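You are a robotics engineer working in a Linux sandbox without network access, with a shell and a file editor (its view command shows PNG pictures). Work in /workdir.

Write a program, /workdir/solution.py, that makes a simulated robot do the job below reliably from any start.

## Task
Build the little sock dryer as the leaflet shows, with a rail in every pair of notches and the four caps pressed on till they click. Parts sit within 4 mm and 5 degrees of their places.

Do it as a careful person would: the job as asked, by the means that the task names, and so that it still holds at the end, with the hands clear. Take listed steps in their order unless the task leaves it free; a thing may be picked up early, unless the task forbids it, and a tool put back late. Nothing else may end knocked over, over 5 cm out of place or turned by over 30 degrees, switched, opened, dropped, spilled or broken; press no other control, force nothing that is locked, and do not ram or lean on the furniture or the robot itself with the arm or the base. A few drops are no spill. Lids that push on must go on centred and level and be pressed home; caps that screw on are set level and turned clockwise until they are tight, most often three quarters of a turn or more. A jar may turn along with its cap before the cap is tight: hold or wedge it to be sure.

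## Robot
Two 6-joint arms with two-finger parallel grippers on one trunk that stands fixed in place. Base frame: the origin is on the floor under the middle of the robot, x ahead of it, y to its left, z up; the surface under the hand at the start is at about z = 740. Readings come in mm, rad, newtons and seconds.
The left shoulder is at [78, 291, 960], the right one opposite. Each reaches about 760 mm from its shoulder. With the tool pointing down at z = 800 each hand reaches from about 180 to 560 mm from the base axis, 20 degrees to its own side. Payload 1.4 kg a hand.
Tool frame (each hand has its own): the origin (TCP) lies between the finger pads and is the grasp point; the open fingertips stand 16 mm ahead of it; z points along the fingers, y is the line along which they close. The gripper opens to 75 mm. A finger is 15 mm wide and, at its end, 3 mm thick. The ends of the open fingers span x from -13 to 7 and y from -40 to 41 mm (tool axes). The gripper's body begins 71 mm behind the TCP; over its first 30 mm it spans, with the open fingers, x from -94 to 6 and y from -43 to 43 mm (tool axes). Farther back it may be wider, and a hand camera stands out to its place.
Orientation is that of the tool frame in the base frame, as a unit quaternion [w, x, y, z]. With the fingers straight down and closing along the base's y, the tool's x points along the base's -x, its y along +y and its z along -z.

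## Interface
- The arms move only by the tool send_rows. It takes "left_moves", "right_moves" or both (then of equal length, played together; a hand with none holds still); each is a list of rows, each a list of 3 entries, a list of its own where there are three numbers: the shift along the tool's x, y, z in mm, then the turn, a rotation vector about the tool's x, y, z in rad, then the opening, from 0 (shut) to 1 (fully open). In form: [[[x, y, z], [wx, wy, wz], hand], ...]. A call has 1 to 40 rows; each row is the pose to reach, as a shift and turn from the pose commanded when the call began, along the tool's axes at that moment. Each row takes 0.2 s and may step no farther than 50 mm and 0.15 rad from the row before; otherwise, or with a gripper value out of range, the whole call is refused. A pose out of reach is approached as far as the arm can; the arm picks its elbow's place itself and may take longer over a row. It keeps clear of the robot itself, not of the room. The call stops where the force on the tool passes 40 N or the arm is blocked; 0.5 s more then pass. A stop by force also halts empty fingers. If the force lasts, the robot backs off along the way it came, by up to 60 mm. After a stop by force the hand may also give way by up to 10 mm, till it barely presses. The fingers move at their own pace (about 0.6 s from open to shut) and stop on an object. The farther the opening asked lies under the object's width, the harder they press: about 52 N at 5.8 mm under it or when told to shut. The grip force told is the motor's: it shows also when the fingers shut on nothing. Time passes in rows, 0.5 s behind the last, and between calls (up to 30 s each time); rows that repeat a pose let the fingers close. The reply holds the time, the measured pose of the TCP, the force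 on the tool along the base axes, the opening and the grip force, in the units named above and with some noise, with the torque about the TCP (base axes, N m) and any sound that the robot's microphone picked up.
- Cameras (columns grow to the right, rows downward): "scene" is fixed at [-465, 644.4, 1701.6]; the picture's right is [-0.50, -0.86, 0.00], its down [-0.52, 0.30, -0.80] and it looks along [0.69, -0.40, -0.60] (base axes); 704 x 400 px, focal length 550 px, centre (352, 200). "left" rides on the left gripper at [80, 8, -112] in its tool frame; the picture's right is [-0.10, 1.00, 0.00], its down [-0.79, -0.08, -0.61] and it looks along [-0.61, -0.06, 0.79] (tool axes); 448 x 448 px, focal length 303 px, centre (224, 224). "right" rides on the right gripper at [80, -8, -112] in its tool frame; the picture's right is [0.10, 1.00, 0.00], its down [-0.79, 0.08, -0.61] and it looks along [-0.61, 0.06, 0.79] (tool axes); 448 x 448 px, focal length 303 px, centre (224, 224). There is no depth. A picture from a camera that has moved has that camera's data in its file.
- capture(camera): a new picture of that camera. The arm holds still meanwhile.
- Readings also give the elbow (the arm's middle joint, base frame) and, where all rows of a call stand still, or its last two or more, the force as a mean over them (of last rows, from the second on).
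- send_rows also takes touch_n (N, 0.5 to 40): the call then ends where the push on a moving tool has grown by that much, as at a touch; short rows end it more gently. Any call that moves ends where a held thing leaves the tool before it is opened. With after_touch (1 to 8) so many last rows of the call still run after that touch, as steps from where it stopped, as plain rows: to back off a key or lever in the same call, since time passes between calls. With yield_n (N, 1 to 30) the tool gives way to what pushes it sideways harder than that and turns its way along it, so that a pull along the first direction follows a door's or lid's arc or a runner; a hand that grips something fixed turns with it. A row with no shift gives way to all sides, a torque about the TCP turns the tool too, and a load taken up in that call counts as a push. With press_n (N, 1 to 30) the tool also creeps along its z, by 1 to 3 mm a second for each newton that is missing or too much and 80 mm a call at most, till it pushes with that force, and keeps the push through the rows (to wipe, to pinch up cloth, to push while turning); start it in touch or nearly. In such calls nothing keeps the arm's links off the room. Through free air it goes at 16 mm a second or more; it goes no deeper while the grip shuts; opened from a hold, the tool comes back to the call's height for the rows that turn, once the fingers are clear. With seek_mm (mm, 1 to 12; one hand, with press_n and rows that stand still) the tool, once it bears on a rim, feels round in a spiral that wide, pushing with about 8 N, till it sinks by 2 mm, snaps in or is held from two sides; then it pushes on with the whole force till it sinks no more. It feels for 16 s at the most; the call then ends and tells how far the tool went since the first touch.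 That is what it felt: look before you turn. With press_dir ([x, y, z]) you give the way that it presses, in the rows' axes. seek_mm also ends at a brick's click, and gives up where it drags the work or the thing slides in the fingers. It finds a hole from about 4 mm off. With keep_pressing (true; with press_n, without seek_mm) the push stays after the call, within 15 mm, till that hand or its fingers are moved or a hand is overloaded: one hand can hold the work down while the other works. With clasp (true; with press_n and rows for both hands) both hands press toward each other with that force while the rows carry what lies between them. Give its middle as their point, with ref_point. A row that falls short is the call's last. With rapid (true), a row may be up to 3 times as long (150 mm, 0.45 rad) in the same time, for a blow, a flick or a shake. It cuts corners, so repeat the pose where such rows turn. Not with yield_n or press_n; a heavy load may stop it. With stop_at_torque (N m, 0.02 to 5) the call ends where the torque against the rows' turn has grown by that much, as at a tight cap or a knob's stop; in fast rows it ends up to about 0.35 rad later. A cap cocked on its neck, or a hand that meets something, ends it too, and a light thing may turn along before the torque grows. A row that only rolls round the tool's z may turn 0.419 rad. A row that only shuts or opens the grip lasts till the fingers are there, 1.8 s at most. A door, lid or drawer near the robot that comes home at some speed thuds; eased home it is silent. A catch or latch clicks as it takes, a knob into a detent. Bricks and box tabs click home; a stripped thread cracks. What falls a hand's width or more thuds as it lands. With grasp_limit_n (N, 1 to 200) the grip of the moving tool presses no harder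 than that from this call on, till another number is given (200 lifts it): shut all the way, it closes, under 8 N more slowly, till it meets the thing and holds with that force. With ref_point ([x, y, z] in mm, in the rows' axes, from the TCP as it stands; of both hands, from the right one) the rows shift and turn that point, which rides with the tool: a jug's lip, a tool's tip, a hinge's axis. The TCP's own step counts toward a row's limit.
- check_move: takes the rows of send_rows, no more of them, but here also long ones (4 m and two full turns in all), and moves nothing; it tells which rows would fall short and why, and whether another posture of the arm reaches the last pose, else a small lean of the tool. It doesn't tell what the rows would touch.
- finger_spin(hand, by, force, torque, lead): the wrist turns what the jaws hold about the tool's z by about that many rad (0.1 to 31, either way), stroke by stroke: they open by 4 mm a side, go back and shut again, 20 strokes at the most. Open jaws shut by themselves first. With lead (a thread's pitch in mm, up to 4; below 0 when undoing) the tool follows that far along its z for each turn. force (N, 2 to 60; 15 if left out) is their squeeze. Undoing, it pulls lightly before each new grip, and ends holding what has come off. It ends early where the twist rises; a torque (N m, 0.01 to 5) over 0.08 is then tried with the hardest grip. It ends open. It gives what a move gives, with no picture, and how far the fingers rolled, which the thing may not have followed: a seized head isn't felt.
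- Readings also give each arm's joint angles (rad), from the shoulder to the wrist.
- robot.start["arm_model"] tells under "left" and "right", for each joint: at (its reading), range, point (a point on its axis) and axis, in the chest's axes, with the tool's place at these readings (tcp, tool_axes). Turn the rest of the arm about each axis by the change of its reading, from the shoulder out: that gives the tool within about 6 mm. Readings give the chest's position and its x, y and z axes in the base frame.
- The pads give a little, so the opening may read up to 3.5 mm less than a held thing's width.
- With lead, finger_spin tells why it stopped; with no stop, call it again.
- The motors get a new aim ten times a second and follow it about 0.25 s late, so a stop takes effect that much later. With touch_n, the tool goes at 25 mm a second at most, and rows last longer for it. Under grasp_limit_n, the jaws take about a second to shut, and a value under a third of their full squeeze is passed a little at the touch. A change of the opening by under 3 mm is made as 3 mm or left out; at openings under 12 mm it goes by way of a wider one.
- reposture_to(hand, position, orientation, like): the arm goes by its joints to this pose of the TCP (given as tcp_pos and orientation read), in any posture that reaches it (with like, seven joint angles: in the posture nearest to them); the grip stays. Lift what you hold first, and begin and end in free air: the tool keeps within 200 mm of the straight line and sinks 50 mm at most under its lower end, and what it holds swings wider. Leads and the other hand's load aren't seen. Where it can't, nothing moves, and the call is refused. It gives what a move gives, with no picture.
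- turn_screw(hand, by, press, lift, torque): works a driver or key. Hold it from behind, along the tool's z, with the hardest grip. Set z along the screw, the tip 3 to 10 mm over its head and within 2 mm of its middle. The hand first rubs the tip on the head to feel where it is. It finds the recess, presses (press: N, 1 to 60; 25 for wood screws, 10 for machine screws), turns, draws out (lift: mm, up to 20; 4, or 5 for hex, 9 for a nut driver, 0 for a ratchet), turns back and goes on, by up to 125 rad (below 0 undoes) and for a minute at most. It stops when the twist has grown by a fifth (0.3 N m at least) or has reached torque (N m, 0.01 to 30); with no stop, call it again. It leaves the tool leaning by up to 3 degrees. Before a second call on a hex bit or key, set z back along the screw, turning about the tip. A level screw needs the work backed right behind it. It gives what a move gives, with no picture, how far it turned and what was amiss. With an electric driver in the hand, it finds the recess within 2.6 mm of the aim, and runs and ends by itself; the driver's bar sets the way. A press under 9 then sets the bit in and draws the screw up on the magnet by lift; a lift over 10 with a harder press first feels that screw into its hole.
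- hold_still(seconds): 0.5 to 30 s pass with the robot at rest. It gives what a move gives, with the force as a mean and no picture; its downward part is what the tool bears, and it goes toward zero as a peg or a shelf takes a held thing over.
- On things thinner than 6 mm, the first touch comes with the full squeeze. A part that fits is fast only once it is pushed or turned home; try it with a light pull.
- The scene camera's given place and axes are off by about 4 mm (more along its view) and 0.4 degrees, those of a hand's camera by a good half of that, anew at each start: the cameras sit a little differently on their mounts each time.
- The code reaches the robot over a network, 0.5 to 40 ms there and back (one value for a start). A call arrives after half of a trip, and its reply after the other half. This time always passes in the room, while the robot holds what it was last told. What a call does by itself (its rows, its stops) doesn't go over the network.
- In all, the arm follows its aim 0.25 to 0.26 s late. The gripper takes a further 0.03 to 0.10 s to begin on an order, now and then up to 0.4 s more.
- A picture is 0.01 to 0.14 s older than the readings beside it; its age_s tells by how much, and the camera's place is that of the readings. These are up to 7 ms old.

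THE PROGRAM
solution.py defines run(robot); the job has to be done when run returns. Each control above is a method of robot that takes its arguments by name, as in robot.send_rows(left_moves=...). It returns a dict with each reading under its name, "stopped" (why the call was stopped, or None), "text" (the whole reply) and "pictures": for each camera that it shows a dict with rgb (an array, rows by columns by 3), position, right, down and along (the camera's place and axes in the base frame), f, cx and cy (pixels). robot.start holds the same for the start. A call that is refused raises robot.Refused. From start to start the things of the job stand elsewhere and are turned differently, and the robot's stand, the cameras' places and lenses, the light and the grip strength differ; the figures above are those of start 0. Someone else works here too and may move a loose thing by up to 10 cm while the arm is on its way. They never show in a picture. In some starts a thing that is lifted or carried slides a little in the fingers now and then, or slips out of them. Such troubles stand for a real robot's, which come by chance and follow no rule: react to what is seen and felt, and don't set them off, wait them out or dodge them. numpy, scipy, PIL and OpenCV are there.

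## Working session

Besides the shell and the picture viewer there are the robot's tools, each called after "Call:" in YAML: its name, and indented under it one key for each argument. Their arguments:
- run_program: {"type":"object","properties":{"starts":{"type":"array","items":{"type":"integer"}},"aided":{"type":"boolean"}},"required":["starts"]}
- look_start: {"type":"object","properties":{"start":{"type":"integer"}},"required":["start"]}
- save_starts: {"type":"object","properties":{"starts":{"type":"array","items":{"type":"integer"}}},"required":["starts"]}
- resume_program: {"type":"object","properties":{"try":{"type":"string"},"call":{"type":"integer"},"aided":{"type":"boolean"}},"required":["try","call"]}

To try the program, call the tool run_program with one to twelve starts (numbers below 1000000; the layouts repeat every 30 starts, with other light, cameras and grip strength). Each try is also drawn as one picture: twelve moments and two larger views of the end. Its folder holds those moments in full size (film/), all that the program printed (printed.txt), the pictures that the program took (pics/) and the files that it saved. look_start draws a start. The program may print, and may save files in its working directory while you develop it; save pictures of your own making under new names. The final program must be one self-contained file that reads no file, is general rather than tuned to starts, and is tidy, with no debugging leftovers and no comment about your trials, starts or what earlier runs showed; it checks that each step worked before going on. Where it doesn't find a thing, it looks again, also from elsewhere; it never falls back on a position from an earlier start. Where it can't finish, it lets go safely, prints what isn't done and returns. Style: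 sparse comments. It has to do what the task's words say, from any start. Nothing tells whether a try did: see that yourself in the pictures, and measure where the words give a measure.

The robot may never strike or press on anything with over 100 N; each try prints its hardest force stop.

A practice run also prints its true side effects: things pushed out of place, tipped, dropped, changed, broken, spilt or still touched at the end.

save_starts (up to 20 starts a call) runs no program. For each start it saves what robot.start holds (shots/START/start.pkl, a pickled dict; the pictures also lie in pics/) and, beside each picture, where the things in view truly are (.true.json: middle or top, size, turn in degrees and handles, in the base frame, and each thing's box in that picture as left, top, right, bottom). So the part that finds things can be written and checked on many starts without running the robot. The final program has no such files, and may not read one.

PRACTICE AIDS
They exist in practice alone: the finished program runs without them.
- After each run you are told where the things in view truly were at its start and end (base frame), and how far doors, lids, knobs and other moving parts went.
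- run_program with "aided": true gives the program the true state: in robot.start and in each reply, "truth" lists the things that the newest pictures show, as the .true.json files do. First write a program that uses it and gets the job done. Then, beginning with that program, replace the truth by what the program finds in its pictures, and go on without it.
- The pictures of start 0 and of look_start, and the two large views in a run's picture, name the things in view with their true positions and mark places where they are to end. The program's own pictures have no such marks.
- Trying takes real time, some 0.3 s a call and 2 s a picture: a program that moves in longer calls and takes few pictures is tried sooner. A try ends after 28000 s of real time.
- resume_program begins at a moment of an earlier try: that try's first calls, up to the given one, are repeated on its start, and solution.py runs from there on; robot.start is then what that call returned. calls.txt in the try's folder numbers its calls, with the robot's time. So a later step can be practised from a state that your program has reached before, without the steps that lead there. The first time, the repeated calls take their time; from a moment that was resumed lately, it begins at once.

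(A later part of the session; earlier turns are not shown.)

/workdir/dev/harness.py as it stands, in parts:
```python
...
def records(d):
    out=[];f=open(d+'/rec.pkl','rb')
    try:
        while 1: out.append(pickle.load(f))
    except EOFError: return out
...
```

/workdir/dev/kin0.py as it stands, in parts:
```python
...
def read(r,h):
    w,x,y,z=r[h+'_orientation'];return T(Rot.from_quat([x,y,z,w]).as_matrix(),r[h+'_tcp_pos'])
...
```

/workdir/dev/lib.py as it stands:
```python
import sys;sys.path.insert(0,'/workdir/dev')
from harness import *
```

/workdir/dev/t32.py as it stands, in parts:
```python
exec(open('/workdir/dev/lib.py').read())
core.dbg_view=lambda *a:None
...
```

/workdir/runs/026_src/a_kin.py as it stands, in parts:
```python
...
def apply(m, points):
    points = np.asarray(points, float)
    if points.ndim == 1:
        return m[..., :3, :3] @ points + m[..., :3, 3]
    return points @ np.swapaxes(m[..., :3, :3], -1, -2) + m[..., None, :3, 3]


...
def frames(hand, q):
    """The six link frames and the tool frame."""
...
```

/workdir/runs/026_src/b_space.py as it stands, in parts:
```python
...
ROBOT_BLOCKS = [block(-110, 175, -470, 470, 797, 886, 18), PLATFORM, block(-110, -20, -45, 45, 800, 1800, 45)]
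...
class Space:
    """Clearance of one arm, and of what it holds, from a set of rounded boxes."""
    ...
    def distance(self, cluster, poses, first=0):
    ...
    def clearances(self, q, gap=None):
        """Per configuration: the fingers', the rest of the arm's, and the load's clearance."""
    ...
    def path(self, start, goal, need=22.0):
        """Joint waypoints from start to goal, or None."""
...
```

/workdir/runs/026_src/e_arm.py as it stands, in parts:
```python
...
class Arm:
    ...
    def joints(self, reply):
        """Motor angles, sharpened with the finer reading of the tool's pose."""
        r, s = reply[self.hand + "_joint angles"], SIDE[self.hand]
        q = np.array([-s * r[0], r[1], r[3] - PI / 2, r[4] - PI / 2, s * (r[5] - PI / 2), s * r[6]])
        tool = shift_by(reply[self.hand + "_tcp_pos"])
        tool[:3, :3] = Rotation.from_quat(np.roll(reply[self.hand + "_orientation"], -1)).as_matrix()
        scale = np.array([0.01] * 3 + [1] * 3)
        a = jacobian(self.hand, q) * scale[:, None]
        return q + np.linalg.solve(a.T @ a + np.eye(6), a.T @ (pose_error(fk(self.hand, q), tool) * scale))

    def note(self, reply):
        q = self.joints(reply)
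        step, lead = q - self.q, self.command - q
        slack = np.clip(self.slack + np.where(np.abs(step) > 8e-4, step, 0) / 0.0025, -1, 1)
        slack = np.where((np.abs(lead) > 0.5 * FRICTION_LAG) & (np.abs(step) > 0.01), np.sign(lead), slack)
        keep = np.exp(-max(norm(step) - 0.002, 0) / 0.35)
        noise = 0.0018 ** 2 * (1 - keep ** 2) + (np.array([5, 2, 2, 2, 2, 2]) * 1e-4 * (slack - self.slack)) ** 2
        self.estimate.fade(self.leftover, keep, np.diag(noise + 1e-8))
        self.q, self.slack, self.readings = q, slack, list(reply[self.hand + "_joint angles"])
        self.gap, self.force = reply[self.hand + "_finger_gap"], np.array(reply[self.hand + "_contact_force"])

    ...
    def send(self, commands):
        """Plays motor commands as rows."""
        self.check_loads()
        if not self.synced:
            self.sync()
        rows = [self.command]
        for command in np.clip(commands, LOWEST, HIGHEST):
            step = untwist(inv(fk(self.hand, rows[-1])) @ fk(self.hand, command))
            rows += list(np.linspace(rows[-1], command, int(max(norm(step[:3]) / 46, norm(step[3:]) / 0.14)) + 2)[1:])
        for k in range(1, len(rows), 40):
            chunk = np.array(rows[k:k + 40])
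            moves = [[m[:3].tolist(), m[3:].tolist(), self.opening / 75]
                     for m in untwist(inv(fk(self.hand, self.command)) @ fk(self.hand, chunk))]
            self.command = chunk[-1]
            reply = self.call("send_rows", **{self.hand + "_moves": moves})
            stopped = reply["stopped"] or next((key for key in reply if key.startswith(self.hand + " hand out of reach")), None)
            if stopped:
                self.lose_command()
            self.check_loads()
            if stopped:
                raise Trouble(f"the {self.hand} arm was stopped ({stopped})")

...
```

Call:
run_program:
  starts: [136,137,138,139,140,141,142,143,145,148]

```text
start 136: the program ran to its end; ended at 1688 s after 731 calls; force stops 0; side effects: none; picture: runs/026_start136/film.png
truly, at the start (base frame, mm): dryer base middle [538.0, 38.0, 760.0], turned -88.0 degrees; drying rail middle [414.0, 480.0, 771.0], turned 2.0 degrees; drying rail middle [415.0, 450.0, 771.0], turned 2.0 degrees; drying rail middle [416.0, 420.0, 771.0], turned 2.0 degrees; drying rail middle [417.0, 390.0, 771.0], turned 2.0 degrees; drying rail middle [418.0, 360.0, 771.0], turned 2.0 degrees; drying rail middle [419.0, 330.0, 771.0], turned 2.0 degrees; drying rail middle [420.0, 300.0, 771.0], turned 2.0 degrees; drying rail middle [421.0, 270.0, 771.0], turned 2.0 degrees; dryer upright middle [340.0, -370.0, 876.0], turned -92.0 degrees; dryer upright middle [410.0, -369.0, 876.0], turned -90.0 degrees; dryer upright middle [480.0, -370.0, 876.0], turned -90.0 degrees; dryer upright middle [550.0, -370.0, 876.0], turned -90.0 degrees; wide dryer arm middle [453.0, -128.0, 753.0], turned -1.0 degrees; wide dryer arm middle [445.0, -218.0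, 764.0], turned 0.0 degrees; narrow dryer arm middle [610.0, -288.0, 763.0], turned -175.0 degrees
truly, at the end (base frame, mm): dryer base middle [397.0, 61.0, 760.0], turned -75.0 degrees; drying rail middle [338.0, 47.0, 880.0], turned -75.0 degrees; drying rail middle [454.0, 78.0, 980.0], turned -75.0 degrees; drying rail middle [396.0, 63.0, 980.0], turned -75.0 degrees; drying rail middle [396.0, 62.0, 880.0], turned -75.0 degrees; drying rail middle [305.0, 38.0, 880.0], turned -75.0 degrees; drying rail middle [455.0, 77.0, 880.0], turned -75.0 degrees; drying rail middle [488.0, 86.0, 880.0], turned -75.0 degrees; drying rail middle [338.0, 47.0, 980.0], turned -75.0 degrees; dryer upright middle [391.0, 194.0, 873.0], turned -37.0 degrees; dryer upright middle [335.0, 179.0, 873.0], turned -18.0 degrees; dryer upright middle [458.0, -57.0, 873.0], turned -42.0 degrees; dryer upright middle [402.0, -71.0, 873.0], turned -42.0 degrees; wide dryer arm middle [430.0, -64.0, 876.0], turned 15.0 degrees; wide dryer arm middle [363.0, 187.0, 876.0], turned 15.0 degrees; narrow dryer arm middle [363.0, 187.0, 976.0], turned -165.0 degrees
The sock dryer is built.

start 137: the program ran to its end; ended at 1873 s after 814 calls; force stops 0; side effects: none; picture: runs/026_start137/film.png
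truly, at the start (base frame, mm): dryer base middle [478.0, 196.0, 760.0], turned -88.0 degrees; drying rail middle [447.0, 655.0, 771.0], turned -9.0 degrees; drying rail middle [442.0, 625.0, 771.0], turned -9.0 degrees; drying rail middle [437.0, 596.0, 771.0], turned -9.0 degrees; drying rail middle [433.0, 566.0, 771.0], turned -9.0 degrees; drying rail middle [428.0, 537.0, 771.0], turned -9.0 degrees; drying rail middle [423.0, 507.0, 771.0], turned -9.0 degrees; drying rail middle [418.0, 477.0, 771.0], turned -9.0 degrees; drying rail middle [414.0, 448.0, 771.0], turned -9.0 degrees; dryer upright middle [340.0, -220.0, 876.0], turned -88.0 degrees; dryer upright middle [410.0, -220.0, 876.0], turned -90.0 degrees; dryer upright middle [480.0, -220.0, 876.0], turned -90.0 degrees; dryer upright middle [550.0, -220.0, 876.0], turned -90.0 degrees; wide dryer arm middle [445.0, -25.0, 764.0], turned 0.0 degrees; wide dryer arm middle [445.0, -68.0, 764.0], turned 0.0 degrees; narrow dryer arm middle [629.0, -55.0, 752.0], turned 88.0 degrees
truly, at the end (base frame, mm): dryer base middle [443.0, 198.0, 760.0], turned -35.0 degrees; drying rail middle [496.0, 277.0, 880.0], turned -35.0 degrees; drying rail middle [476.0, 248.0, 880.0], turned -35.0 degrees; drying rail middle [441.0, 199.0, 880.0], turned -35.0 degrees; drying rail middle [408.0, 149.0, 880.0], turned -35.0 degrees; drying rail middle [387.0, 121.0, 880.0], turned -35.0 degrees; drying rail middle [443.0, 198.0, 980.0], turned -35.0 degrees; drying rail middle [478.0, 247.0, 980.0], turned -35.0 degrees; drying rail middle [408.0, 149.0, 980.0], turned -35.0 degrees; dryer upright middle [566.0, 147.0, 873.0], turned -47.0 degrees; dryer upright middle [353.0, 296.0, 873.0], turned -95.0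 degrees; dryer upright middle [533.0, 100.0, 873.0], turned -67.0 degrees; dryer upright middle [320.0, 248.0, 873.0], turned -37.0 degrees; wide dryer arm middle [336.0, 272.0, 876.0], turned 55.0 degrees; wide dryer arm middle [550.0, 124.0, 876.0], turned 55.0 degrees; narrow dryer arm middle [336.0, 272.0, 976.0], turned -126.0 degrees
The sock dryer is built.

start 138: the program ran to its end; ended at 1429 s after 653 calls; force stops 0; side effects: none; picture: runs/026_start138/film.png
truly, at the start (base frame, mm): dryer base middle [504.0, 157.0, 760.0], turned 108.0 degrees; drying rail middle [479.0, 615.0, 771.0], turned 9.0 degrees; drying rail middle [483.0, 585.0, 771.0], turned 9.0 degrees; drying rail middle [488.0, 556.0, 771.0], turned 9.0 degrees; drying rail middle [492.0, 526.0, 771.0], turned 9.0 degrees; drying rail middle [497.0, 496.0, 771.0], turned 9.0 degrees; drying rail middle [502.0, 467.0, 771.0], turned 9.0 degrees; drying rail middle [506.0, 437.0, 771.0], turned 9.0 degrees; drying rail middle [511.0, 407.0, 771.0], turned 9.0 degrees; dryer upright middle [340.0, -271.0, 876.0], turned -89.0 degrees; dryer upright middle [410.0, -270.0, 876.0], turned -90.0 degrees; dryer upright middle [480.0, -270.0, 876.0], turned -90.0 degrees; dryer upright middle [550.0, -270.0, 876.0], turned -90.0 degrees; wide dryer arm middle [445.0, -75.0, 764.0], turned 0.0 degrees; wide dryer arm middle [445.0, -118.0, 764.0], turned 0.0 degrees; narrow dryer arm middle [445.0, -161.0, 764.0], turned 0.0 degrees
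truly, at the end (base frame, mm): dryer base middle [422.0, 143.0, 760.0], turned 134.0 degrees; drying rail middle [422.0, 143.0, 980.0], turned -46.0 degrees; drying rail middle [378.0, 102.0, 980.0], turned -46.0 degrees; drying rail middle [464.0, 186.0, 981.0], turned -46.0 degrees; drying rail middle [352.0, 78.0, 880.0], turned -46.0 degrees; drying rail middle [379.0, 102.0, 880.0], turned -46.0 degrees; drying rail middle [423.0, 142.0, 880.0], turned -46.0 degrees; drying rail middle [465.0, 185.0, 881.0], turned -46.0 degrees; drying rail middle [491.0, 209.0, 881.0], turned -46.0 degrees; dryer upright middle [352.0, 257.0, 873.0], turned -90.0 degrees; dryer upright middle [534.0, 70.0, 873.0], turned -60.0 degrees; dryer upright middle [310.0, 216.0, 873.0], turned -31.0 degrees; dryer upright middle [492.0, 30.0, 873.0], turned -46.0 degrees; wide dryer arm middle [331.0, 237.0, 876.0], turned 45.0 degrees; wide dryer arm middle [513.0, 50.0, 876.0], turned 44.0 degrees; narrow dryer arm middle [331.0, 237.0, 976.0], turned 45.0 degrees
The sock dryer is built.

start 139: the program ran to its end; ended at 1695 s after 785 calls; force stops 0; side effects: none; picture: runs/026_start139/film.png
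truly, at the start (base frame, mm): dryer base middle [546.0, 148.0, 760.0], turned -179.0 degrees; drying rail middle [522.0, 528.0, 771.0], turned 0.0 degrees; drying rail middle [522.0, 498.0, 771.0], turned 0.0 degrees; drying rail middle [522.0, 468.0, 771.0], turned 0.0 degrees; drying rail middle [522.0, 438.0, 771.0], turned 0.0 degrees; drying rail middle [522.0, 408.0, 771.0], turned 0.0 degrees; drying rail middle [521.0, 378.0, 771.0], turned 0.0 degrees; drying rail middle [521.0, 348.0, 771.0], turned 0.0 degrees; drying rail middle [521.0, 318.0, 771.0], turned 0.0 degrees; dryer upright middle [390.0, -270.0, 876.0], turned -90.0 degrees; dryer upright middle [460.0, -270.0, 876.0], turned -90.0 degrees; dryer upright middle [530.0, -270.0, 876.0], turned -90.0 degrees; dryer upright middle [600.0, -270.0, 876.0], turned -90.0 degrees; wide dryer arm middle [662.0, -58.0, 763.0], turned -176.0 degrees; wide dryer arm middle [495.0, -118.0, 764.0], turned 0.0 degrees; narrow dryer arm middle [495.0, -161.0, 764.0], turned 0.0 degrees
truly, at the end (base frame, mm): dryer base middle [456.0, 139.0, 760.0], turned 159.0 degrees; drying rail middle [456.0, 138.0, 880.0], turned -21.0 degrees; drying rail middle [435.0, 82.0, 980.0], turned -21.0 degrees; drying rail middle [477.0, 195.0, 980.0], turned -21.0 degrees; drying rail middle [456.0, 138.0, 980.0], turned -21.0 degrees; drying rail middle [479.0, 194.0, 880.0], turned -21.0 degrees; drying rail middle [436.0, 82.0, 880.0], turned -21.0 degrees; drying rail middle [491.0, 227.0, 880.0], turned -21.0 degrees; drying rail middle [424.0, 49.0, 880.0], turned -21.0 degrees; dryer upright middle [588.0, 120.0, 873.0], turned -52.0 degrees; dryer upright middle [567.0, 65.0, 873.0], turned -65.0 degrees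; dryer upright middle [345.0, 212.0, 873.0], turned -35.0 degrees; dryer upright middle [324.0, 157.0, 873.0], turned -35.0 degrees; wide dryer arm middle [578.0, 93.0, 876.0], turned -111.0 degrees; wide dryer arm middle [334.0, 185.0, 876.0], turned 69.0 degrees; narrow dryer arm middle [577.0, 92.0, 976.0], turned 69.0 degrees
The sock dryer is built.

start 140: the program ran to its end; ended at 1407 s after 629 calls; force stops 0; side effects: none; picture: runs/026_start140/film.png
truly, at the start (base frame, mm): dryer base middle [490.0, 88.0, 760.0], turned -17.0 degrees; drying rail middle [477.0, 568.0, 771.0], turned -18.0 degrees; drying rail middle [468.0, 540.0, 771.0], turned -18.0 degrees; drying rail middle [459.0, 511.0, 771.0], turned -18.0 degrees; drying rail middle [449.0, 483.0, 771.0], turned -18.0 degrees; drying rail middle [440.0, 454.0, 771.0], turned -18.0 degrees; drying rail middle [431.0, 426.0, 771.0], turned -18.0 degrees; drying rail middle [421.0, 397.0, 771.0], turned -18.0 degrees; drying rail middle [412.0, 369.0, 771.0], turned -18.0 degrees; dryer upright middle [340.0, -320.0, 876.0], turned -90.0 degrees; dryer upright middle [410.0, -320.0, 876.0], turned -90.0 degrees; dryer upright middle [480.0, -320.0, 876.0], turned -90.0 degrees; dryer upright middle [550.0, -320.0, 876.0], turned -90.0 degrees; wide dryer arm middle [445.0, -125.0, 764.0], turned 0.0 degrees; wide dryer arm middle [445.0, -168.0, 764.0], turned 0.0 degrees; narrow dryer arm middle [604.0, -162.0, 764.0], turned -82.0 degrees
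truly, at the end (base frame, mm): dryer base middle [417.0, 87.0, 760.0], turned -48.0 degrees; drying rail middle [488.0, 150.0, 880.0], turned -48.0 degrees; drying rail middle [461.0, 127.0, 880.0], turned -48.0 degrees; drying rail middle [418.0, 85.0, 880.0], turned -48.0 degrees; drying rail middle [371.0, 48.0, 880.0], turned -48.0 degrees; drying rail middle [346.0, 24.0, 880.0], turned -48.0 degrees; drying rail middle [418.0, 86.0, 980.0], turned -48.0 degrees; drying rail middle [463.0, 126.0, 980.0], turned -48.0 degrees; drying rail middle [372.0, 47.0, 980.0], turned -49.0 degrees; dryer upright middle [352.0, 203.0, 873.0], turned -93.0 degrees; dryer upright middle [525.0, 9.0, 873.0], turned -62.0 degrees; dryer upright middle [309.0, 165.0, 873.0], turned -33.0 degrees; dryer upright middle [482.0, -30.0, 873.0], turned -63.0 degrees; wide dryer arm middle [331.0, 184.0, 876.0], turned 42.0 degrees; wide dryer arm middle [504.0, -10.0, 876.0], turned 42.0 degrees; narrow dryer arm middle [504.0, -11.0, 976.0], turned 42.0 degrees
The sock dryer is built.

start 141: the program ran to its end; ended at 1501 s after 690 calls; force stops 0; side effects: none; picture: runs/026_start141/film.png
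truly, at the start (base frame, mm): dryer base middle [547.0, 142.0, 760.0], turned 174.0 degrees; drying rail middle [538.0, 626.0, 771.0], turned -5.0 degrees; drying rail middle [536.0, 596.0, 771.0], turned -5.0 degrees; drying rail middle [533.0, 566.0, 771.0], turned -5.0 degrees; drying rail middle [531.0, 536.0, 771.0], turned -5.0 degrees; drying rail middle [529.0, 506.0, 771.0], turned -5.0 degrees; drying rail middle [526.0, 476.0, 771.0], turned -5.0 degrees; drying rail middle [524.0, 446.0, 771.0], turned -5.0 degrees; drying rail middle [521.0, 416.0, 771.0], turned -5.0 degrees; dryer upright middle [390.0, -270.0, 876.0], turned -90.0 degrees; dryer upright middle [460.0, -270.0, 876.0], turned -90.0 degrees; dryer upright middle [530.0, -270.0, 876.0], turned -90.0 degrees; dryer upright middle [600.0, -270.0, 876.0], turned -90.0 degrees; wide dryer arm middle [495.0, -75.0, 764.0], turned 0.0 degrees; wide dryer arm middle [495.0, -118.0, 764.0], turned 0.0 degrees; narrow dryer arm middle [495.0, -161.0, 764.0], turned 0.0 degrees
truly, at the end (base frame, mm): dryer base middle [465.0, 144.0, 760.0], turned 143.0 degrees; drying rail middle [427.0, 97.0, 981.0], turned -37.0 degrees; drying rail middle [464.0, 144.0, 981.0], turned -37.0 degrees; drying rail middle [501.0, 191.0, 980.0], turned -37.0 degrees; drying rail middle [429.0, 95.0, 881.0], turned -37.0 degrees; drying rail middle [408.0, 67.0, 881.0], turned -37.0 degrees; drying rail middle [466.0, 143.0, 881.0], turned -37.0 degrees; drying rail middle [502.0, 190.0, 880.0], turned -37.0 degrees; drying rail middle [522.0, 219.0, 880.0], turned -37.0 degrees; dryer upright middle [586.0, 88.0, 873.0], turned -49.0 degrees; dryer upright middle [378.0, 245.0, 873.0], turned 8.0 degrees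; dryer upright middle [551.0, 42.0, 873.0], turned -50.0 degrees; dryer upright middle [343.0, 199.0, 874.0], turned -37.0 degrees; wide dryer arm middle [360.0, 222.0, 876.0], turned 52.0 degrees; wide dryer arm middle [568.0, 65.0, 876.0], turned 53.0 degrees; narrow dryer arm middle [569.0, 65.0, 976.0], turned 53.0 degrees
The sock dryer is built.

start 142: the program ran to its end; ended at 1433 s after 667 calls; force stops 0; side effects: none; picture: runs/026_start142/film.png
truly, at the start (base frame, mm): dryer base middle [560.0, 105.0, 760.0], turned -75.0 degrees; drying rail middle [486.0, 615.0, 771.0], turned 6.0 degrees; drying rail middle [489.0, 585.0, 771.0], turned 6.0 degrees; drying rail middle [492.0, 556.0, 771.0], turned 6.0 degrees; drying rail middle [495.0, 526.0, 771.0], turned 6.0 degrees; drying rail middle [498.0, 496.0, 771.0], turned 6.0 degrees; drying rail middle [501.0, 466.0, 771.0], turned 6.0 degrees; drying rail middle [504.0, 436.0, 771.0], turned 6.0 degrees; drying rail middle [507.0, 406.0, 771.0], turned 6.0 degrees; dryer upright middle [390.0, -320.0, 876.0], turned -90.0 degrees; dryer upright middle [460.0, -320.0, 876.0], turned -90.0 degrees; dryer upright middle [530.0, -320.0, 876.0], turned -90.0 degrees; dryer upright middle [600.0, -320.0, 876.0], turned -90.0 degrees; wide dryer arm middle [495.0, -125.0, 764.0], turned 0.0 degrees; wide dryer arm middle [495.0, -168.0, 764.0], turned 0.0 degrees; narrow dryer arm middle [495.0, -211.0, 764.0], turned 0.0 degrees
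truly, at the end (base frame, mm): dryer base middle [479.0, 88.0, 760.0], turned -41.0 degrees; drying rail middle [518.0, 134.0, 980.0], turned -41.0 degrees; drying rail middle [478.0, 89.0, 980.0], turned -41.0 degrees; drying rail middle [440.0, 43.0, 980.0], turned -41.0 degrees; drying rail middle [416.0, 17.0, 880.0], turned -41.0 degrees; drying rail middle [440.0, 42.0, 880.0], turned -41.0 degrees; drying rail middle [479.0, 88.0, 880.0], turned -41.0 degrees; drying rail middle [517.0, 134.0, 880.0], turned -41.0 degrees; drying rail middle [541.0, 159.0, 880.0], turned -41.0 degrees; dryer upright middle [596.0, 26.0, 873.0], turned -55.0 degrees; dryer upright middle [399.0, 195.0, 873.0], turned -39.0 degrees; dryer upright middle [558.0, -18.0, 873.0], turned -55.0 degrees; dryer upright middle [361.0, 151.0, 873.0], turned -28.0 degrees; wide dryer arm middle [577.0, 4.0, 876.0], turned 49.0 degrees; wide dryer arm middle [380.0, 173.0, 876.0], turned 50.0 degrees; narrow dryer arm middle [577.0, 4.0, 976.0], turned 50.0 degrees
The sock dryer is built.

start 143: the program ran to its end; ended at 1407 s after 679 calls; force stops 0; side effects: none; picture: runs/026_start143/film.png
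truly, at the start (base frame, mm): dryer base middle [558.0, 96.0, 760.0], turned -86.0 degrees; drying rail middle [498.0, 616.0, 771.0], turned -2.0 degrees; drying rail middle [497.0, 587.0, 771.0], turned -2.0 degrees; drying rail middle [496.0, 557.0, 771.0], turned -2.0 degrees; drying rail middle [495.0, 527.0, 771.0], turned -2.0 degrees; drying rail middle [494.0, 497.0, 771.0], turned -2.0 degrees; drying rail middle [493.0, 467.0, 771.0], turned -2.0 degrees; drying rail middle [492.0, 437.0, 771.0], turned -2.0 degrees; drying rail middle [490.0, 407.0, 771.0], turned -2.0 degrees; dryer upright middle [390.0, -320.0, 876.0], turned -90.0 degrees; dryer upright middle [460.0, -320.0, 876.0], turned -90.0 degrees; dryer upright middle [530.0, -320.0, 876.0], turned -90.0 degrees; dryer upright middle [600.0, -320.0, 876.0], turned -90.0 degrees; wide dryer arm middle [582.0, -101.0, 764.0], turned -1.0 degrees; wide dryer arm middle [495.0, -168.0, 764.0], turned 0.0 degrees; narrow dryer arm middle [495.0, -211.0, 764.0], turned 0.0 degrees
truly, at the end (base frame, mm): dryer base middle [460.0, 81.0, 760.0], turned -31.0 degrees; drying rail middle [430.0, 28.0, 980.0], turned -31.0 degrees; drying rail middle [460.0, 81.0, 880.0], turned -31.0 degrees; drying rail middle [509.0, 162.0, 880.0], turned -31.0 degrees; drying rail middle [491.0, 132.0, 980.0], turned -31.0 degrees; drying rail middle [460.0, 81.0, 980.0], turned -31.0 degrees; drying rail middle [429.0, 30.0, 880.0], turned -31.0 degrees; drying rail middle [491.0, 133.0, 880.0], turned -31.0 degrees; drying rail middle [411.0, -1.0, 880.0], turned -31.0 degrees; dryer upright middle [586.0, 39.0, 873.0], turned -64.0 degrees; dryer upright middle [557.0, -10.0, 873.0], turned -65.0 degrees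; dryer upright middle [363.0, 172.0, 873.0], turned -30.0 degrees; wide dryer arm middle [348.0, 147.0, 876.0], turned 60.0 degrees; wide dryer arm middle [572.0, 15.0, 876.0], turned 59.0 degrees; narrow dryer arm middle [572.0, 15.0, 976.0], turned 59.0 degrees; narrow dryer arm middle [348.0, 147.0, 976.0], turned 60.0 degrees
The sock dryer is built.

start 145: the simulator could not run this start; take another

start 148: the program ran to its end; ended at 1575 s after 697 calls; force stops 0; side effects: none; picture: runs/026_start148/film.png
truly, at the start (base frame, mm): dryer base middle [480.0, 138.0, 760.0], turned -81.0 degrees; drying rail middle [403.0, 561.0, 771.0], turned -2.0 degrees; drying rail middle [402.0, 532.0, 771.0], turned -2.0 degrees; drying rail middle [400.0, 502.0, 771.0], turned -2.0 degrees; drying rail middle [399.0, 472.0, 771.0], turned -2.0 degrees; drying rail middle [398.0, 442.0, 771.0], turned -2.0 degrees; drying rail middle [397.0, 412.0, 771.0], turned -2.0 degrees; drying rail middle [396.0, 382.0, 771.0], turned -2.0 degrees; drying rail middle [394.0, 352.0, 771.0], turned -2.0 degrees; dryer upright middle [290.0, -270.0, 876.0], turned -90.0 degrees; dryer upright middle [360.0, -270.0, 876.0], turned -90.0 degrees; dryer upright middle [430.0, -270.0, 876.0], turned -90.0 degrees; dryer upright middle [500.0, -270.0, 876.0], turned -90.0 degrees; wide dryer arm middle [395.0, -75.0, 764.0], turned 0.0 degrees; wide dryer arm middle [583.0, -259.0, 752.0], turned -98.0 degrees; narrow dryer arm middle [395.0, -161.0, 764.0], turned 0.0 degrees
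truly, at the end (base frame, mm): dryer base middle [369.0, 133.0, 760.0], turned -28.0 degrees; drying rail middle [341.0, 81.0, 980.0], turned -28.0 degrees; drying rail middle [369.0, 133.0, 880.0], turned -28.0 degrees; drying rail middle [397.0, 187.0, 980.0], turned -28.0 degrees; drying rail middle [340.0, 81.0, 880.0], turned -28.0 degrees; drying rail middle [324.0, 50.0, 880.0], turned -28.0 degrees; drying rail middle [368.0, 134.0, 980.0], turned -28.0 degrees; drying rail middle [397.0, 186.0, 880.0], turned -28.0 degrees; drying rail middle [414.0, 217.0, 880.0], turned -28.0 degrees; dryer upright middle [497.0, 98.0, 873.0], turned -59.0 degrees; dryer upright middle [268.0, 220.0, 873.0], turned -103.0 degrees; dryer upright middle [470.0, 46.0, 873.0], turned -59.0 degrees; dryer upright middle [241.0, 169.0, 873.0], turned -28.0 degrees; wide dryer arm middle [254.0, 195.0, 876.0], turned 62.0 degrees; wide dryer arm middle [484.0, 72.0, 876.0], turned -118.0 degrees; narrow dryer arm middle [484.0, 72.0, 976.0], turned 62.0 degrees
The sock dryer is built.
```

```bash
cd /workdir; for s in 136 137 138 139 140 141 142 143 148; do echo "== $s"; grep -aE "TROUBLE|DROPPED|out of reach|Traceback|leant|thud" runs/026_start$s/log.txt | cut -c1-130 | head -8; done
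```

```text
== 136
[148] REPLY left hand out of reach, approached as far as the arm can row 26 (row 26: the arm would meet the robot's body; short by
[148] TROUBLE the left arm was stopped (left hand out of reach, approached as far as the arm can)
[214] TROUBLE the wide is not home
[273] TROUBLE the wide is not where it was
== 137
[162] REPLY right hand out of reach, approached as far as the arm can row 30 (row 30: the arm would meet the robot's body; short b
[162] TROUBLE the right arm was stopped (right hand out of reach, approached as far as the arm can)
[164] REPLY right hand out of reach, approached as far as the arm can row 37 (row 37: the arm would meet the robot's body; short b
[164] TROUBLE the right arm was stopped (right hand out of reach, approached as far as the arm can)
[441] TROUBLE the narrow was not gripped
[491] TROUBLE the narrow was not gripped
[548] TROUBLE the narrow cannot be seen over its place
== 138
== 139
[419] TROUBLE the narrow was not gripped
[552] TROUBLE the cap was not gripped
== 140
== 141
[569] TROUBLE the cap is not where it was
== 142
== 143
[513] REPLY right hand out of reach, approached as far as the arm can row 34 (row 34: the arm would meet the robot's body; short b
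[513] TROUBLE the right arm was stopped (right hand out of reach, approached as far as the arm can)
== 148
[396] REPLY right hand out of reach, approached as far as the arm can row 32 (row 32: the arm would meet the robot's body; short b
[396] TROUBLE the right arm was stopped (right hand out of reach, approached as far as the arm can)
[398] REPLY right hand out of reach, approached as far as the arm can row 26 (row 26: the arm would meet the robot's body; short b
[398] TROUBLE the right arm was stopped (right hand out of reach, approached as far as the arm can)
[400] REPLY right hand out of reach, approached as far as the arm can row 26 (row 26: the arm would meet the robot's body; short b
[400] TROUBLE the right arm was stopped (right hand out of reach, approached as far as the arm can)
[402] REPLY right hand out of reach, approached as far as the arm can row 26 (row 26: the arm would meet the robot's body; short b
[402] TROUBLE the right arm was stopped (right hand out of reach, approached as far as the arm can)
```

```bash
cd /workdir && sed -n 1,150p src/b_space.py
```

```text
# ---------------------------------------------------------------- collisions and paths

def beads(start, end, radius, count):
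    return np.c_[np.linspace(start, end, count), np.full(count, radius)]


class Cluster:
    """Balls (x, y, z, radius) that ride on one of the arm's frames."""

    def __init__(self, frame, *balls):
        self.frame = frame
        self.balls = np.vstack(balls).astype(float)
        self.points = np.c_[self.balls[:, :3], np.ones(len(self.balls))].T
        self.centre = (self.balls[:, :3].min(0) + self.balls[:, :3].max(0)) / 2
        self.radius = (norm(self.balls[:, :3] - self.centre) + self.balls[:, 3]).max()


# x, z and radius of the balls that fill one finger
FINGER = np.array([(4, 14, 2), (0, 14, 2), (-4, 14, 2), (4, 9, 2.3), (-2, 9, 2.3), (-8, 9, 2.3), (4, 3, 2.8), (-4, 3, 2.8),
                   (-12, 3, 2.8), (3, -5, 3.7), (-7, -5, 3.7), (-18, -5, 3.7), (2, -15, 5), (-11, -15, 5), (-24, -15, 5),
                   (0, -27, 7), (-17, -27, 7), (-35, -27, 7), (-2, -42, 9), (-21, -42, 9), (-40, -41, 9), (-56, -45, 8),
                   (-4, -59, 12), (-28, -59, 12), (-50, -59, 12), (-70, -58, 11), (-86, -61, 9)])


def arm_clusters(hand):
    side = SIDE[hand]
    fingers = [Cluster(6, np.c_[FINGER[:, 0], s * FINGER[:, 2], FINGER[:, 1:]]) for s in (-1, 1)]
    body = Cluster(6, *[beads((-80, y, -84), (-8, y, -84), 19, 4) for y in (-29, 0, 29)])
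    camera = Cluster(6, beads((-10, 0, -125), (70, 7 * side, -119), 7, 6), [84, 8 * side, -117, 19])
    wrist = Cluster(6, beads((-44, 0, -115), (-44, 0, -170), 31, 3))
    motors = Cluster(3, [0, 0, 0, 44], beads((45, 0, -30), (62, 0, -74), 38, 2))
    fore = Cluster(2, beads((60, 0, 55), (215, 0, 60), 36, 5), [0, 0, 0, 50])
    upper = Cluster(1, beads((0, 0, 50), (0, 0, 220), 42, 5))
    return fingers + [body, camera, wrist, motors, fore, upper]


def block(x0, x1, y0, y1, z0, z1, rounding=0.0):
    """A rounded box as (pose, half sizes of its core, rounding, whether it is round about its z)."""
    low, high = np.array([x0, y0, z0], float), np.array([x1, y1, z1], float)
    return shift_by((low + high) / 2), np.maximum((high - low) / 2 - rounding, 0), rounding, False


def stud(x, y, radius, z0, z1, rounding=0.5):
    return block(x - radius, x + radius, y - radius, y + radius, z0, z1, rounding)[:3] + (True,)


def moved(pose, blocks):
    return [(pose @ b[0],) + b[1:] for b in blocks]


def padded(blocks, margin):
    return [(pose, half, rounding + margin, turned) for pose, half, rounding, turned in blocks]


def arm_blocks(hand, q, gap):
    f = frames(hand, q)
    camera = 8 * SIDE[hand]
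    out = moved(f[1], [block(-42, 42, -42, 42, -42, 306, 42)]) + moved(f[2], [block(-45, 285, -40, 40, -20, 100, 36)])
    out += moved(f[3], [block(-35, 95, -40, 40, -110, 38, 33)])
    out += moved(f[6], [block(-75, -13, -31, 31, -200, -90, 30), block(-96, 8, -45, 45, -102, -66, 5),
                        block(-10, 103, camera - 19, camera + 19, -136, -98, 18)])
    for x0, z0, z1, thick in ((-13, 0, 16, 5), (-28, -15, 0, 9), (-55, -38, -15, 16), (-94, -66, -38, 24)):
        out += moved(f[6], [block(x0, 7, y, y + thick, z0, z1, 2) for y in (gap / 2, -gap / 2 - thick)])
    return out


PLATFORM = block(-110, 156, -470, 470, 815, 871)
# the robot keeps all but its cameras well away from the platform that it stands on
ROBOT_BLOCKS = [block(-110, 175, -470, 470, 797, 886, 18), PLATFORM, block(-110, -20, -45, 45, 800, 1800, 45)]
ROBOT_BLOCKS += [block(10, 110, y - 50, y + 50, 800, 1010, 50) for y in (-300, 300)]


class Space:
    """Clearance of one arm, and of what it holds, from a set of rounded boxes."""

    def __init__(self, hand, blocks, gap=75.0, load=None, horizon=40.0):
        self.hand, self.gap, self.load, self.horizon = hand, gap, load, horizon
        self.clusters, self.ends = arm_clusters(hand), []
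        poses, self.half, self.rounding, self.round = map(np.array, zip(*ROBOT_BLOCKS, *blocks))
        self.local, self.centres = inv(poses), poses[:, :3, 3]
        self.extent = (np.abs(poses[:, :3, :3]) @ self.half[..., None])[..., 0] + self.rounding[:, None]

    def distance(self, cluster, poses, first=0):
        if len(poses) > 500:
            return np.concatenate([self.distance(cluster, half, first) for half in np.array_split(poses, 2)])
        out = np.full(len(poses), self.horizon)
        if not len(poses):
            return out
        centres, reach = apply(poses, cluster.centre), cluster.radius + self.horizon
        apart = np.maximum(centres.min(0) - self.centres, self.centres - centres.max(0)) - self.extent
        near = first + np.flatnonzero(norm(np.maximum(apart[first:], 0)) < reach)
        beyond = np.maximum(np.abs(centres - self.centres[near, None]) - self.extent[near, None], 0)
        b, n = np.nonzero(np.einsum("bnk,bnk->bn", beyond, beyond) < reach ** 2)
        b = near[b]
        x, y, z = np.moveaxis(np.abs(self.local[b, :3] @ poses[n] @ cluster.points), 1, 0)
        half, turned = self.half[b].T[..., None], self.round[b, None]
        x, y, z = np.where(turned, np.hypot(x, y), x) - half[0], np.where(turned, 0, y) - half[1], z - half[2]
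        d = np.sqrt(np.maximum(x, 0) ** 2 + np.maximum(y, 0) ** 2 + np.maximum(z, 0) ** 2)
        d += np.minimum(np.maximum(np.maximum(x, y), z), 0) - cluster.balls[:, 3]
        np.minimum.at(out, n, d.min(1) - self.rounding[b])
        return out

    def finger_distance(self, tools, gap, first=0):
        return np.minimum(*[self.distance(c, tools @ shift(y=s * gap / 2), first) for c, s in zip(self.clusters, (-1, 1))])

    def clearances(self, q, gap=None):
        """Per configuration: the fingers', the rest of the arm's, and the load's clearance."""
        f = frames(self.hand, np.atleast_2d(q))
        fingers = self.finger_distance(f[:, 6], self.gap if gap is None else gap)
        firsts = 0, 1, 0, 0, len(ROBOT_BLOCKS), len(ROBOT_BLOCKS)
        rest = np.min([self.distance(c, f[:, c.frame], first) for c, first in zip(self.clusters[2:], firsts)], 0)
        load = np.full(len(f), self.horizon)
        if self.load is not None:
            load = self.distance(self.load, f[:, 6], 1)
            points = apply(f[:, 6], self.load.balls[::3, :3])
            for c in self.clusters[-3:]:
                apart = norm(points[:, :, None] - apply(f[:, c.frame], c.balls[:, :3])[:, None]) - c.balls[:, 3]
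                load = np.minimum(load, apart.min((1, 2)) - 10)
        return np.stack([fingers, rest, load], -1)

    def clearance(self, q):
        return self.clearances(q).min(-1)

    @staticmethod
    def stride(a, b):
        return np.abs(b - a) @ np.array([550, 550, 480, 330, 280, 170.0])

    def clear(self, line, need):
        """Which postures keep the clearance needed, which shrinks toward the two ends of the path."""
        ramps = [least + 0.12 * self.stride(end, line) for end, least in self.ends]
        return self.clearance(line) >= np.minimum(np.min(ramps, 0), need)

    def free(self, a, b, need):
        return self.clear(np.linspace(a, b, int(self.stride(a, b) / 22) + 2), need).all()

    def paced(self, path):
        """Rows along a path: short where it is narrow and at the end."""
        along = np.r_[0, np.cumsum([self.stride(a, b) + 1e-6 for a, b in zip(path, path[1:])])]
        def at(s):
            return np.stack([np.interp(s, along, joint) for joint in np.transpose(path)], -1)
        fine = np.linspace(0, along[-1], int(along[-1] / 10) + 2)
        pace = np.clip(2 * self.clearance(at(fine)) - 10, 12, 70)
        pace[-1] = 6
        pace = (pace + 0.4 * np.abs(fine - fine[:, None])).min(1)
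        rows = [0.0]
        while rows[-1] < along[-1]:
            rows.append(rows[-1] + np.interp(rows[-1], fine, pace))
        return at(rows[1:])

    def escape(self, q, need):
```

```bash
cd /workdir && cat > dev/t35.py <<'E'
exec(open('/workdir/dev/lib.py').read())
import re
ev=[]
for d in sorted(glob.glob('runs/02[2-9]_start*')):
    if not os.path.exists(d+'/log.txt'): continue
    ns=[int(l[1:l.index(']')]) for l in open(d+'/log.txt',errors='ignore') if 'REPLY' in l and 'out of reach' in l and 'body' in l]
    if not ns: continue
    for n,k,a,r in records(d):
        if n in ns and k=='send_rows':
            key=[x for x in r if 'out of reach' in x][0];hand=key.split()[0]
            rr,s=r[hand+'_joint angles'],SIDE[hand]
            q=np.array([-s*rr[0],rr[1],rr[3]-PI/2,rr[4]-PI/2,s*(rr[5]-PI/2),s*rr[6]])
            ev.append((d[5:],n,hand,q,r[hand+'_finger_gap'],r[key],len(a[hand+'_moves'])))
pickle.dump(ev,open('v/body.pkl','wb'))
E
python3 dev/t35.py; python3 - <<'E'
exec(open('/workdir/dev/lib.py').read())
ev=pickle.load(open('v/body.pkl','rb'))
np.set_printoptions(precision=2)
for d,n,hand,q,gap,txt,rows in ev:
    sp=Space(hand,[],gap,horizon=100.)
    print(d,n,hand[0],q,'tcp',fk(hand,q)[:3,3].round(),'clr',sp.clearances(q,gap)[0].round(),str(txt)[str(txt).index('short'):][:32],str(txt)[:7],rows)
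E
```

```text
023_start106 176 l [-1.23  1.2  -0.93 -0.57  0.73  1.11] tcp [ 325. -206.  826.] clr [100.   8. 100.] short by 4.0 mm and 0.0 rad) row 13  20
023_start106 316 r [ 1.26 -0.89  0.93 -0.92 -0.54 -0.27] tcp [ 194. -125. 1003.] clr [100.  22. 100.] short by 7.0 mm and 0.017 rad) row 21  36
023_start109 567 l [-1.21  1.02 -0.47 -1.14  0.37  0.61] tcp [ 302. -235.  801.] clr [ 74.  11. 100.] short by 4.0 mm and 0.0 rad) row 23  31
023_start109 569 l [-1.21  1.02 -0.47 -1.14  0.37  0.61] tcp [ 302. -236.  801.] clr [ 74.  11. 100.] short by 5.0 mm and 0.017 rad) row 1 ( 11
023_start118 247 r [ 0.96  0.41  0.64 -1.57 -0.41 -0.51] tcp [315. -12. 797.] clr [ 86.  12. 100.] short by 6.0 mm and 0.0 rad) row 33  36
024_start124 579 r [ 1.44  0.56  0.   -1.67 -1.09 -0.48] tcp [267. 211. 991.] clr [100.  43. 100.] short by 6.0 mm and 0.017 rad) row 5 ( 7
024_start124 581 r [ 1.44  0.56  0.02 -1.67 -1.09 -0.49] tcp [265. 208. 989.] clr [100.  42. 100.] short by 6.0 mm and 0.017 rad) row 6 ( 8
024_start124 583 r [ 1.44  0.57  0.   -1.68 -1.08 -0.49] tcp [265. 215. 990.] clr [100.  42. 100.] short by 22.0 mm and 0.07 rad) row 5 ( 8
024_start133 114 l [ 1.28 -0.38 -1.23 -0.95 -0.86  1.91] tcp [ 184.  180. 1582.] clr [100.  74. 100.] short by 4.0 mm and 0.017 rad) row 10  40
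026_start136 148 l [-1.23  1.14 -0.72 -0.74  0.72  1.11] tcp [ 325. -201.  808.] clr [ 99.   8. 100.] short by 4.0 mm and 0.0 rad) row 26  37
026_start137 162 r [ 0.93  0.28  0.83 -1.65 -0.65 -0.73] tcp [326. -72. 811.] clr [ 99.   8. 100.] short by 3.0 mm and 0.0 rad) row 30  33
026_start137 164 r [ 1.    0.34  0.67 -1.51 -0.68 -0.79] tcp [327. -34. 823.] clr [ 99.   9. 100.] short by 5.0 mm and 0.0 rad) row 37  40
026_start143 513 r [ 0.81  0.1   0.85 -1.42 -0.53 -0.96] tcp [ 319. -104.  835.] clr [ 92.   6. 100.] short by 4.0 mm and 0.0 rad) row 34  40
026_start148 396 r [ 0.62 -0.01  1.   -1.46 -0.37 -0.53] tcp [ 305. -171.  822.] clr [ 89.  -4. 100.] short by 6.0 mm and 0.0 rad) row 32  38
026_start148 398 r [ 0.46 -0.09  1.1  -1.52 -0.28 -0.38] tcp [ 305. -211.  820.] clr [ 89.  -4. 100.] short by 4.0 mm and 0.0 rad) row 26  33
026_start148 400 r [ 0.62 -0.01  1.   -1.46 -0.37 -0.53] tcp [ 306. -172.  822.] clr [ 90.  -4. 100.] short by 4.0 mm and 0.0 rad) row 26  33
026_start148 402 r [ 0.46 -0.09  1.09 -1.52 -0.28 -0.38] tcp [ 306. -212.  820.] clr [ 90.  -3. 100.] short by 5.0 mm and 0.0 rad) row 26  32
```

```bash
cd /workdir && python3 - <<'E'
exec(open('/workdir/dev/lib.py').read())
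ev=pickle.load(open('v/body.pkl','rb'))
np.set_printoptions(precision=0)
names='body camera wrist motors fore upper'.split()
for d,n,hand,q,gap,txt,rows in ev:
    f=frames(hand,q[None]);out=[]
    for bi,b in enumerate(ROBOT_BLOCKS):
        sp=Space(hand,[b],gap,horizon=100.)
        for c,nm in zip(sp.clusters[2:],names):
            dd=sp.distance(c,f[:,c.frame],len(ROBOT_BLOCKS))[0]
            if dd<60 and not(nm=='upper' and bi in(3,4)): out.append((dd,'%s-%d:%.0f'%(nm,bi,dd)))
    print(d,n,hand[0],' '.join(x[1] for x in sorted(out)[:4]),'cam',apply(f[0,6],[84,8*SIDE[hand],-117]))
E
sed -n 150,222p src/b_space.py; X="see |guess" W=150 dev/lg 026 148 388 412
```

```text
023_start106 176 l camera-0:-11 camera-1:8 upper-0:50 cam [ 183. -199.  851.]
023_start106 316 r camera-3:22 cam [  88. -222.  998.]
023_start109 567 l camera-0:-8 camera-1:11 body-0:56 upper-0:58 cam [ 186. -158.  839.]
023_start109 569 l camera-0:-8 camera-1:11 body-0:56 upper-0:58 cam [ 186. -158.  839.]
023_start118 247 r camera-0:-7 camera-1:12 cam [187. -61. 840.]
024_start124 579 r camera-0:28 camera-1:43 cam [141. 168. 933.]
024_start124 581 r camera-0:27 camera-1:42 cam [140. 166. 932.]
024_start124 583 r camera-0:27 camera-1:42 cam [140. 172. 932.]
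024_start133 114 l  cam [ 123.  102. 1476.]
026_start136 148 l camera-0:-11 camera-1:8 upper-0:53 cam [ 183. -194.  832.]
026_start137 162 r camera-0:-11 camera-1:8 cam [183. -79. 830.]
026_start137 164 r camera-0:-10 camera-1:9 cam [184. -42. 842.]
026_start143 513 r camera-0:-13 camera-1:6 cam [181. -83. 871.]
026_start148 396 r camera-0:-22 camera-1:-4 cam [ 171. -175.  874.]
026_start148 398 r camera-0:-22 camera-1:-4 cam [ 171. -216.  873.]
026_start148 400 r camera-0:-22 camera-1:-4 cam [ 171. -176.  874.]
026_start148 402 r camera-0:-21 camera-1:-3 cam [ 172. -216.  873.]
    def escape(self, q, need):
        """A short way from q to where the clearance is at least need, without getting closer to anything."""
        have = np.minimum(self.clearances(q)[0], need)
        if have.min() >= need:
            return [q]
        tool = fk(self.hand, q)
        ways = unit(np.vstack([[0, 0, 1], -tool[:3, 2], [0, 0, 1] - tool[:3, 2], RNG.normal(size=(30, 3)) + [0, 0, 0.7]]))
        steps = np.arange(1, 21) * 7.0
        best, best_score = [q], have.min() - 20
        for way in ways:
            line = ik(self.hand, shift_by(steps[:, None] * way) @ tool, 0.02)
            line = line[:np.argmin(np.r_[reachable(line), False])]
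            if len(line):
                d = self.clearances(line)
                count = np.argmin(np.r_[(d >= np.minimum(have - 0.7, 8)).all(1), False])
                score = np.minimum(d[:count].min(1), need) - steps[:count] / 50
                if count and score.max() > best_score:
                    best, best_score = [q] + list(line[:score.argmax() + 1]), score.max()
            if best_score > need - 1.5:
                break
        return best

    def path(self, start, goal, need=22.0):
        """Joint waypoints from start to goal, or None."""
        self.ends = [(q, self.clearance(q)[0] - 1) for q in (start, goal)]
        if self.free(start, goal, need):
            return [start, goal]
        out, back = self.escape(start, need), self.escape(goal, need)[::-1]
        self.ends = [(q, self.clearance(q)[0] - 1) for q in (out[-1], back[0])]
        for wanted in (need, 14):
            if middle := self.connect(out[-1], back[0], wanted):
                return out + middle[1:-1] + back
        return None

    def connect(self, start, goal, need):
        if self.free(start, goal, need):
            return [start, goal]
        trees = [([start], [-1]), ([goal], [-1])]
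        for turn in range(500):
            centre = start + RNG.random() * (goal - start) + np.array([0, -0.35, -0.15, 0, 0, 0])
            aim = np.clip(centre + RNG.normal(size=6) * min(0.2 + turn / 150, 0.8), LOWEST + 0.08, HIGHEST - 0.08)
            for k in (turn % 2, 1 - turn % 2):
                nodes, parents = trees[k]
                near = int(np.argmin(self.stride(np.array(nodes), aim)))
                line = np.linspace(nodes[near], aim, int(self.stride(nodes[near], aim) / 22) + 2)
                count = np.argmin(np.r_[self.clear(line, need), False])
                if count < min(3, len(line)):
                    break
                aim = line[count - 1]
                nodes.append(aim)
                parents.append(near)
                if k != turn % 2 and count == len(line):
                    return self.shorten(self.branch(*trees[0])[::-1] + self.branch(*trees[1])[1:], need)
        return None

    @staticmethod
    def branch(nodes, parents):
        out, k = [], len(nodes) - 1
        while k >= 0:
            out.append(nodes[k])
            k = parents[k]
        return out

    def shorten(self, path, need):
        for _ in range(25):
            if len(path) < 3:
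                break
            i, j = np.sort(RNG.choice(len(path) - 1, 2, replace=False))
            a, b = (path[k] + RNG.choice([end, RNG.random()]) * (path[k + 1] - path[k]) for k, end in ((i, 0), (j, 1)))
            if self.free(a, b, need):
                path = path[:i + 1] + [a, b] + path[j + 1:]
                path = [p for k, p in enumerate(path) if k == 0 or np.abs(p - path[k - 1]).max() > 1e-6]
        return path
[389] travel left 5 clear 22
[391] travel left 5 clear 22
[393] NOTE audit [4, 4, 4, 4, 4] [0.9 0.8 0.9 0.9 1.1]
[393] CHECKPOINT narrow clock 856 real 928 cpu 122
[393] MOVE right na1 cost 6.0 w 12 tilt 36>36 at [-60.7 0. 22. ] to [497.4 72.2 963. ]
[394] travel left 2 clear 40
[395] travel right 9 clear 6
[396] REPLY right hand out of reach, approached as far as the arm can row 32 (row 32: the arm would meet the robot's body; short by 6.0 mm and 0.0 rad
[396] TROUBLE the right arm was stopped (right hand out of reach, approached as far as the arm can)
[396] MOVE right na0 cost 7.6 w 12 tilt 36>36 at [-60.7 0. 22. ] to [497.4 72.2 963. ]
[396] travel right 14 clear 6
[398] REPLY right hand out of reach, approached as far as the arm can row 26 (row 26: the arm would meet the robot's body; short by 4.0 mm and 0.0 rad
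[398] TROUBLE the right arm was stopped (right hand out of reach, approached as far as the arm can)
[398] MOVE right na1 cost 12.5 w 12 tilt 36>36 at [-60.7 0. 22. ] to [497.4 72.2 963. ]
[398] travel right 14 clear 6
[400] REPLY right hand out of reach, approached as far as the arm can row 26 (row 26: the arm would meet the robot's body; short by 4.0 mm and 0.0 rad
[400] TROUBLE the right arm was stopped (right hand out of reach, approached as far as the arm can)
[400] MOVE right na0 cost 14.1 w 12 tilt 36>36 at [-60.7 0. 22. ] to [497.4 72.2 963. ]
[400] travel right 13 clear 6
[402] REPLY right hand out of reach, approached as far as the arm can row 26 (row 26: the arm would meet the robot's body; short by 5.0 mm and 0.0 rad
[402] TROUBLE the right arm was stopped (right hand out of reach, approached as far as the arm can)
[402] MOVE left na0 cost 16.1 w 10 tilt 39>39 at [-69.2 9.5 29.8] to [497.4 72.2 963. ]
[403] travel right 2 clear 8
[405] travel left 6 clear 20
```

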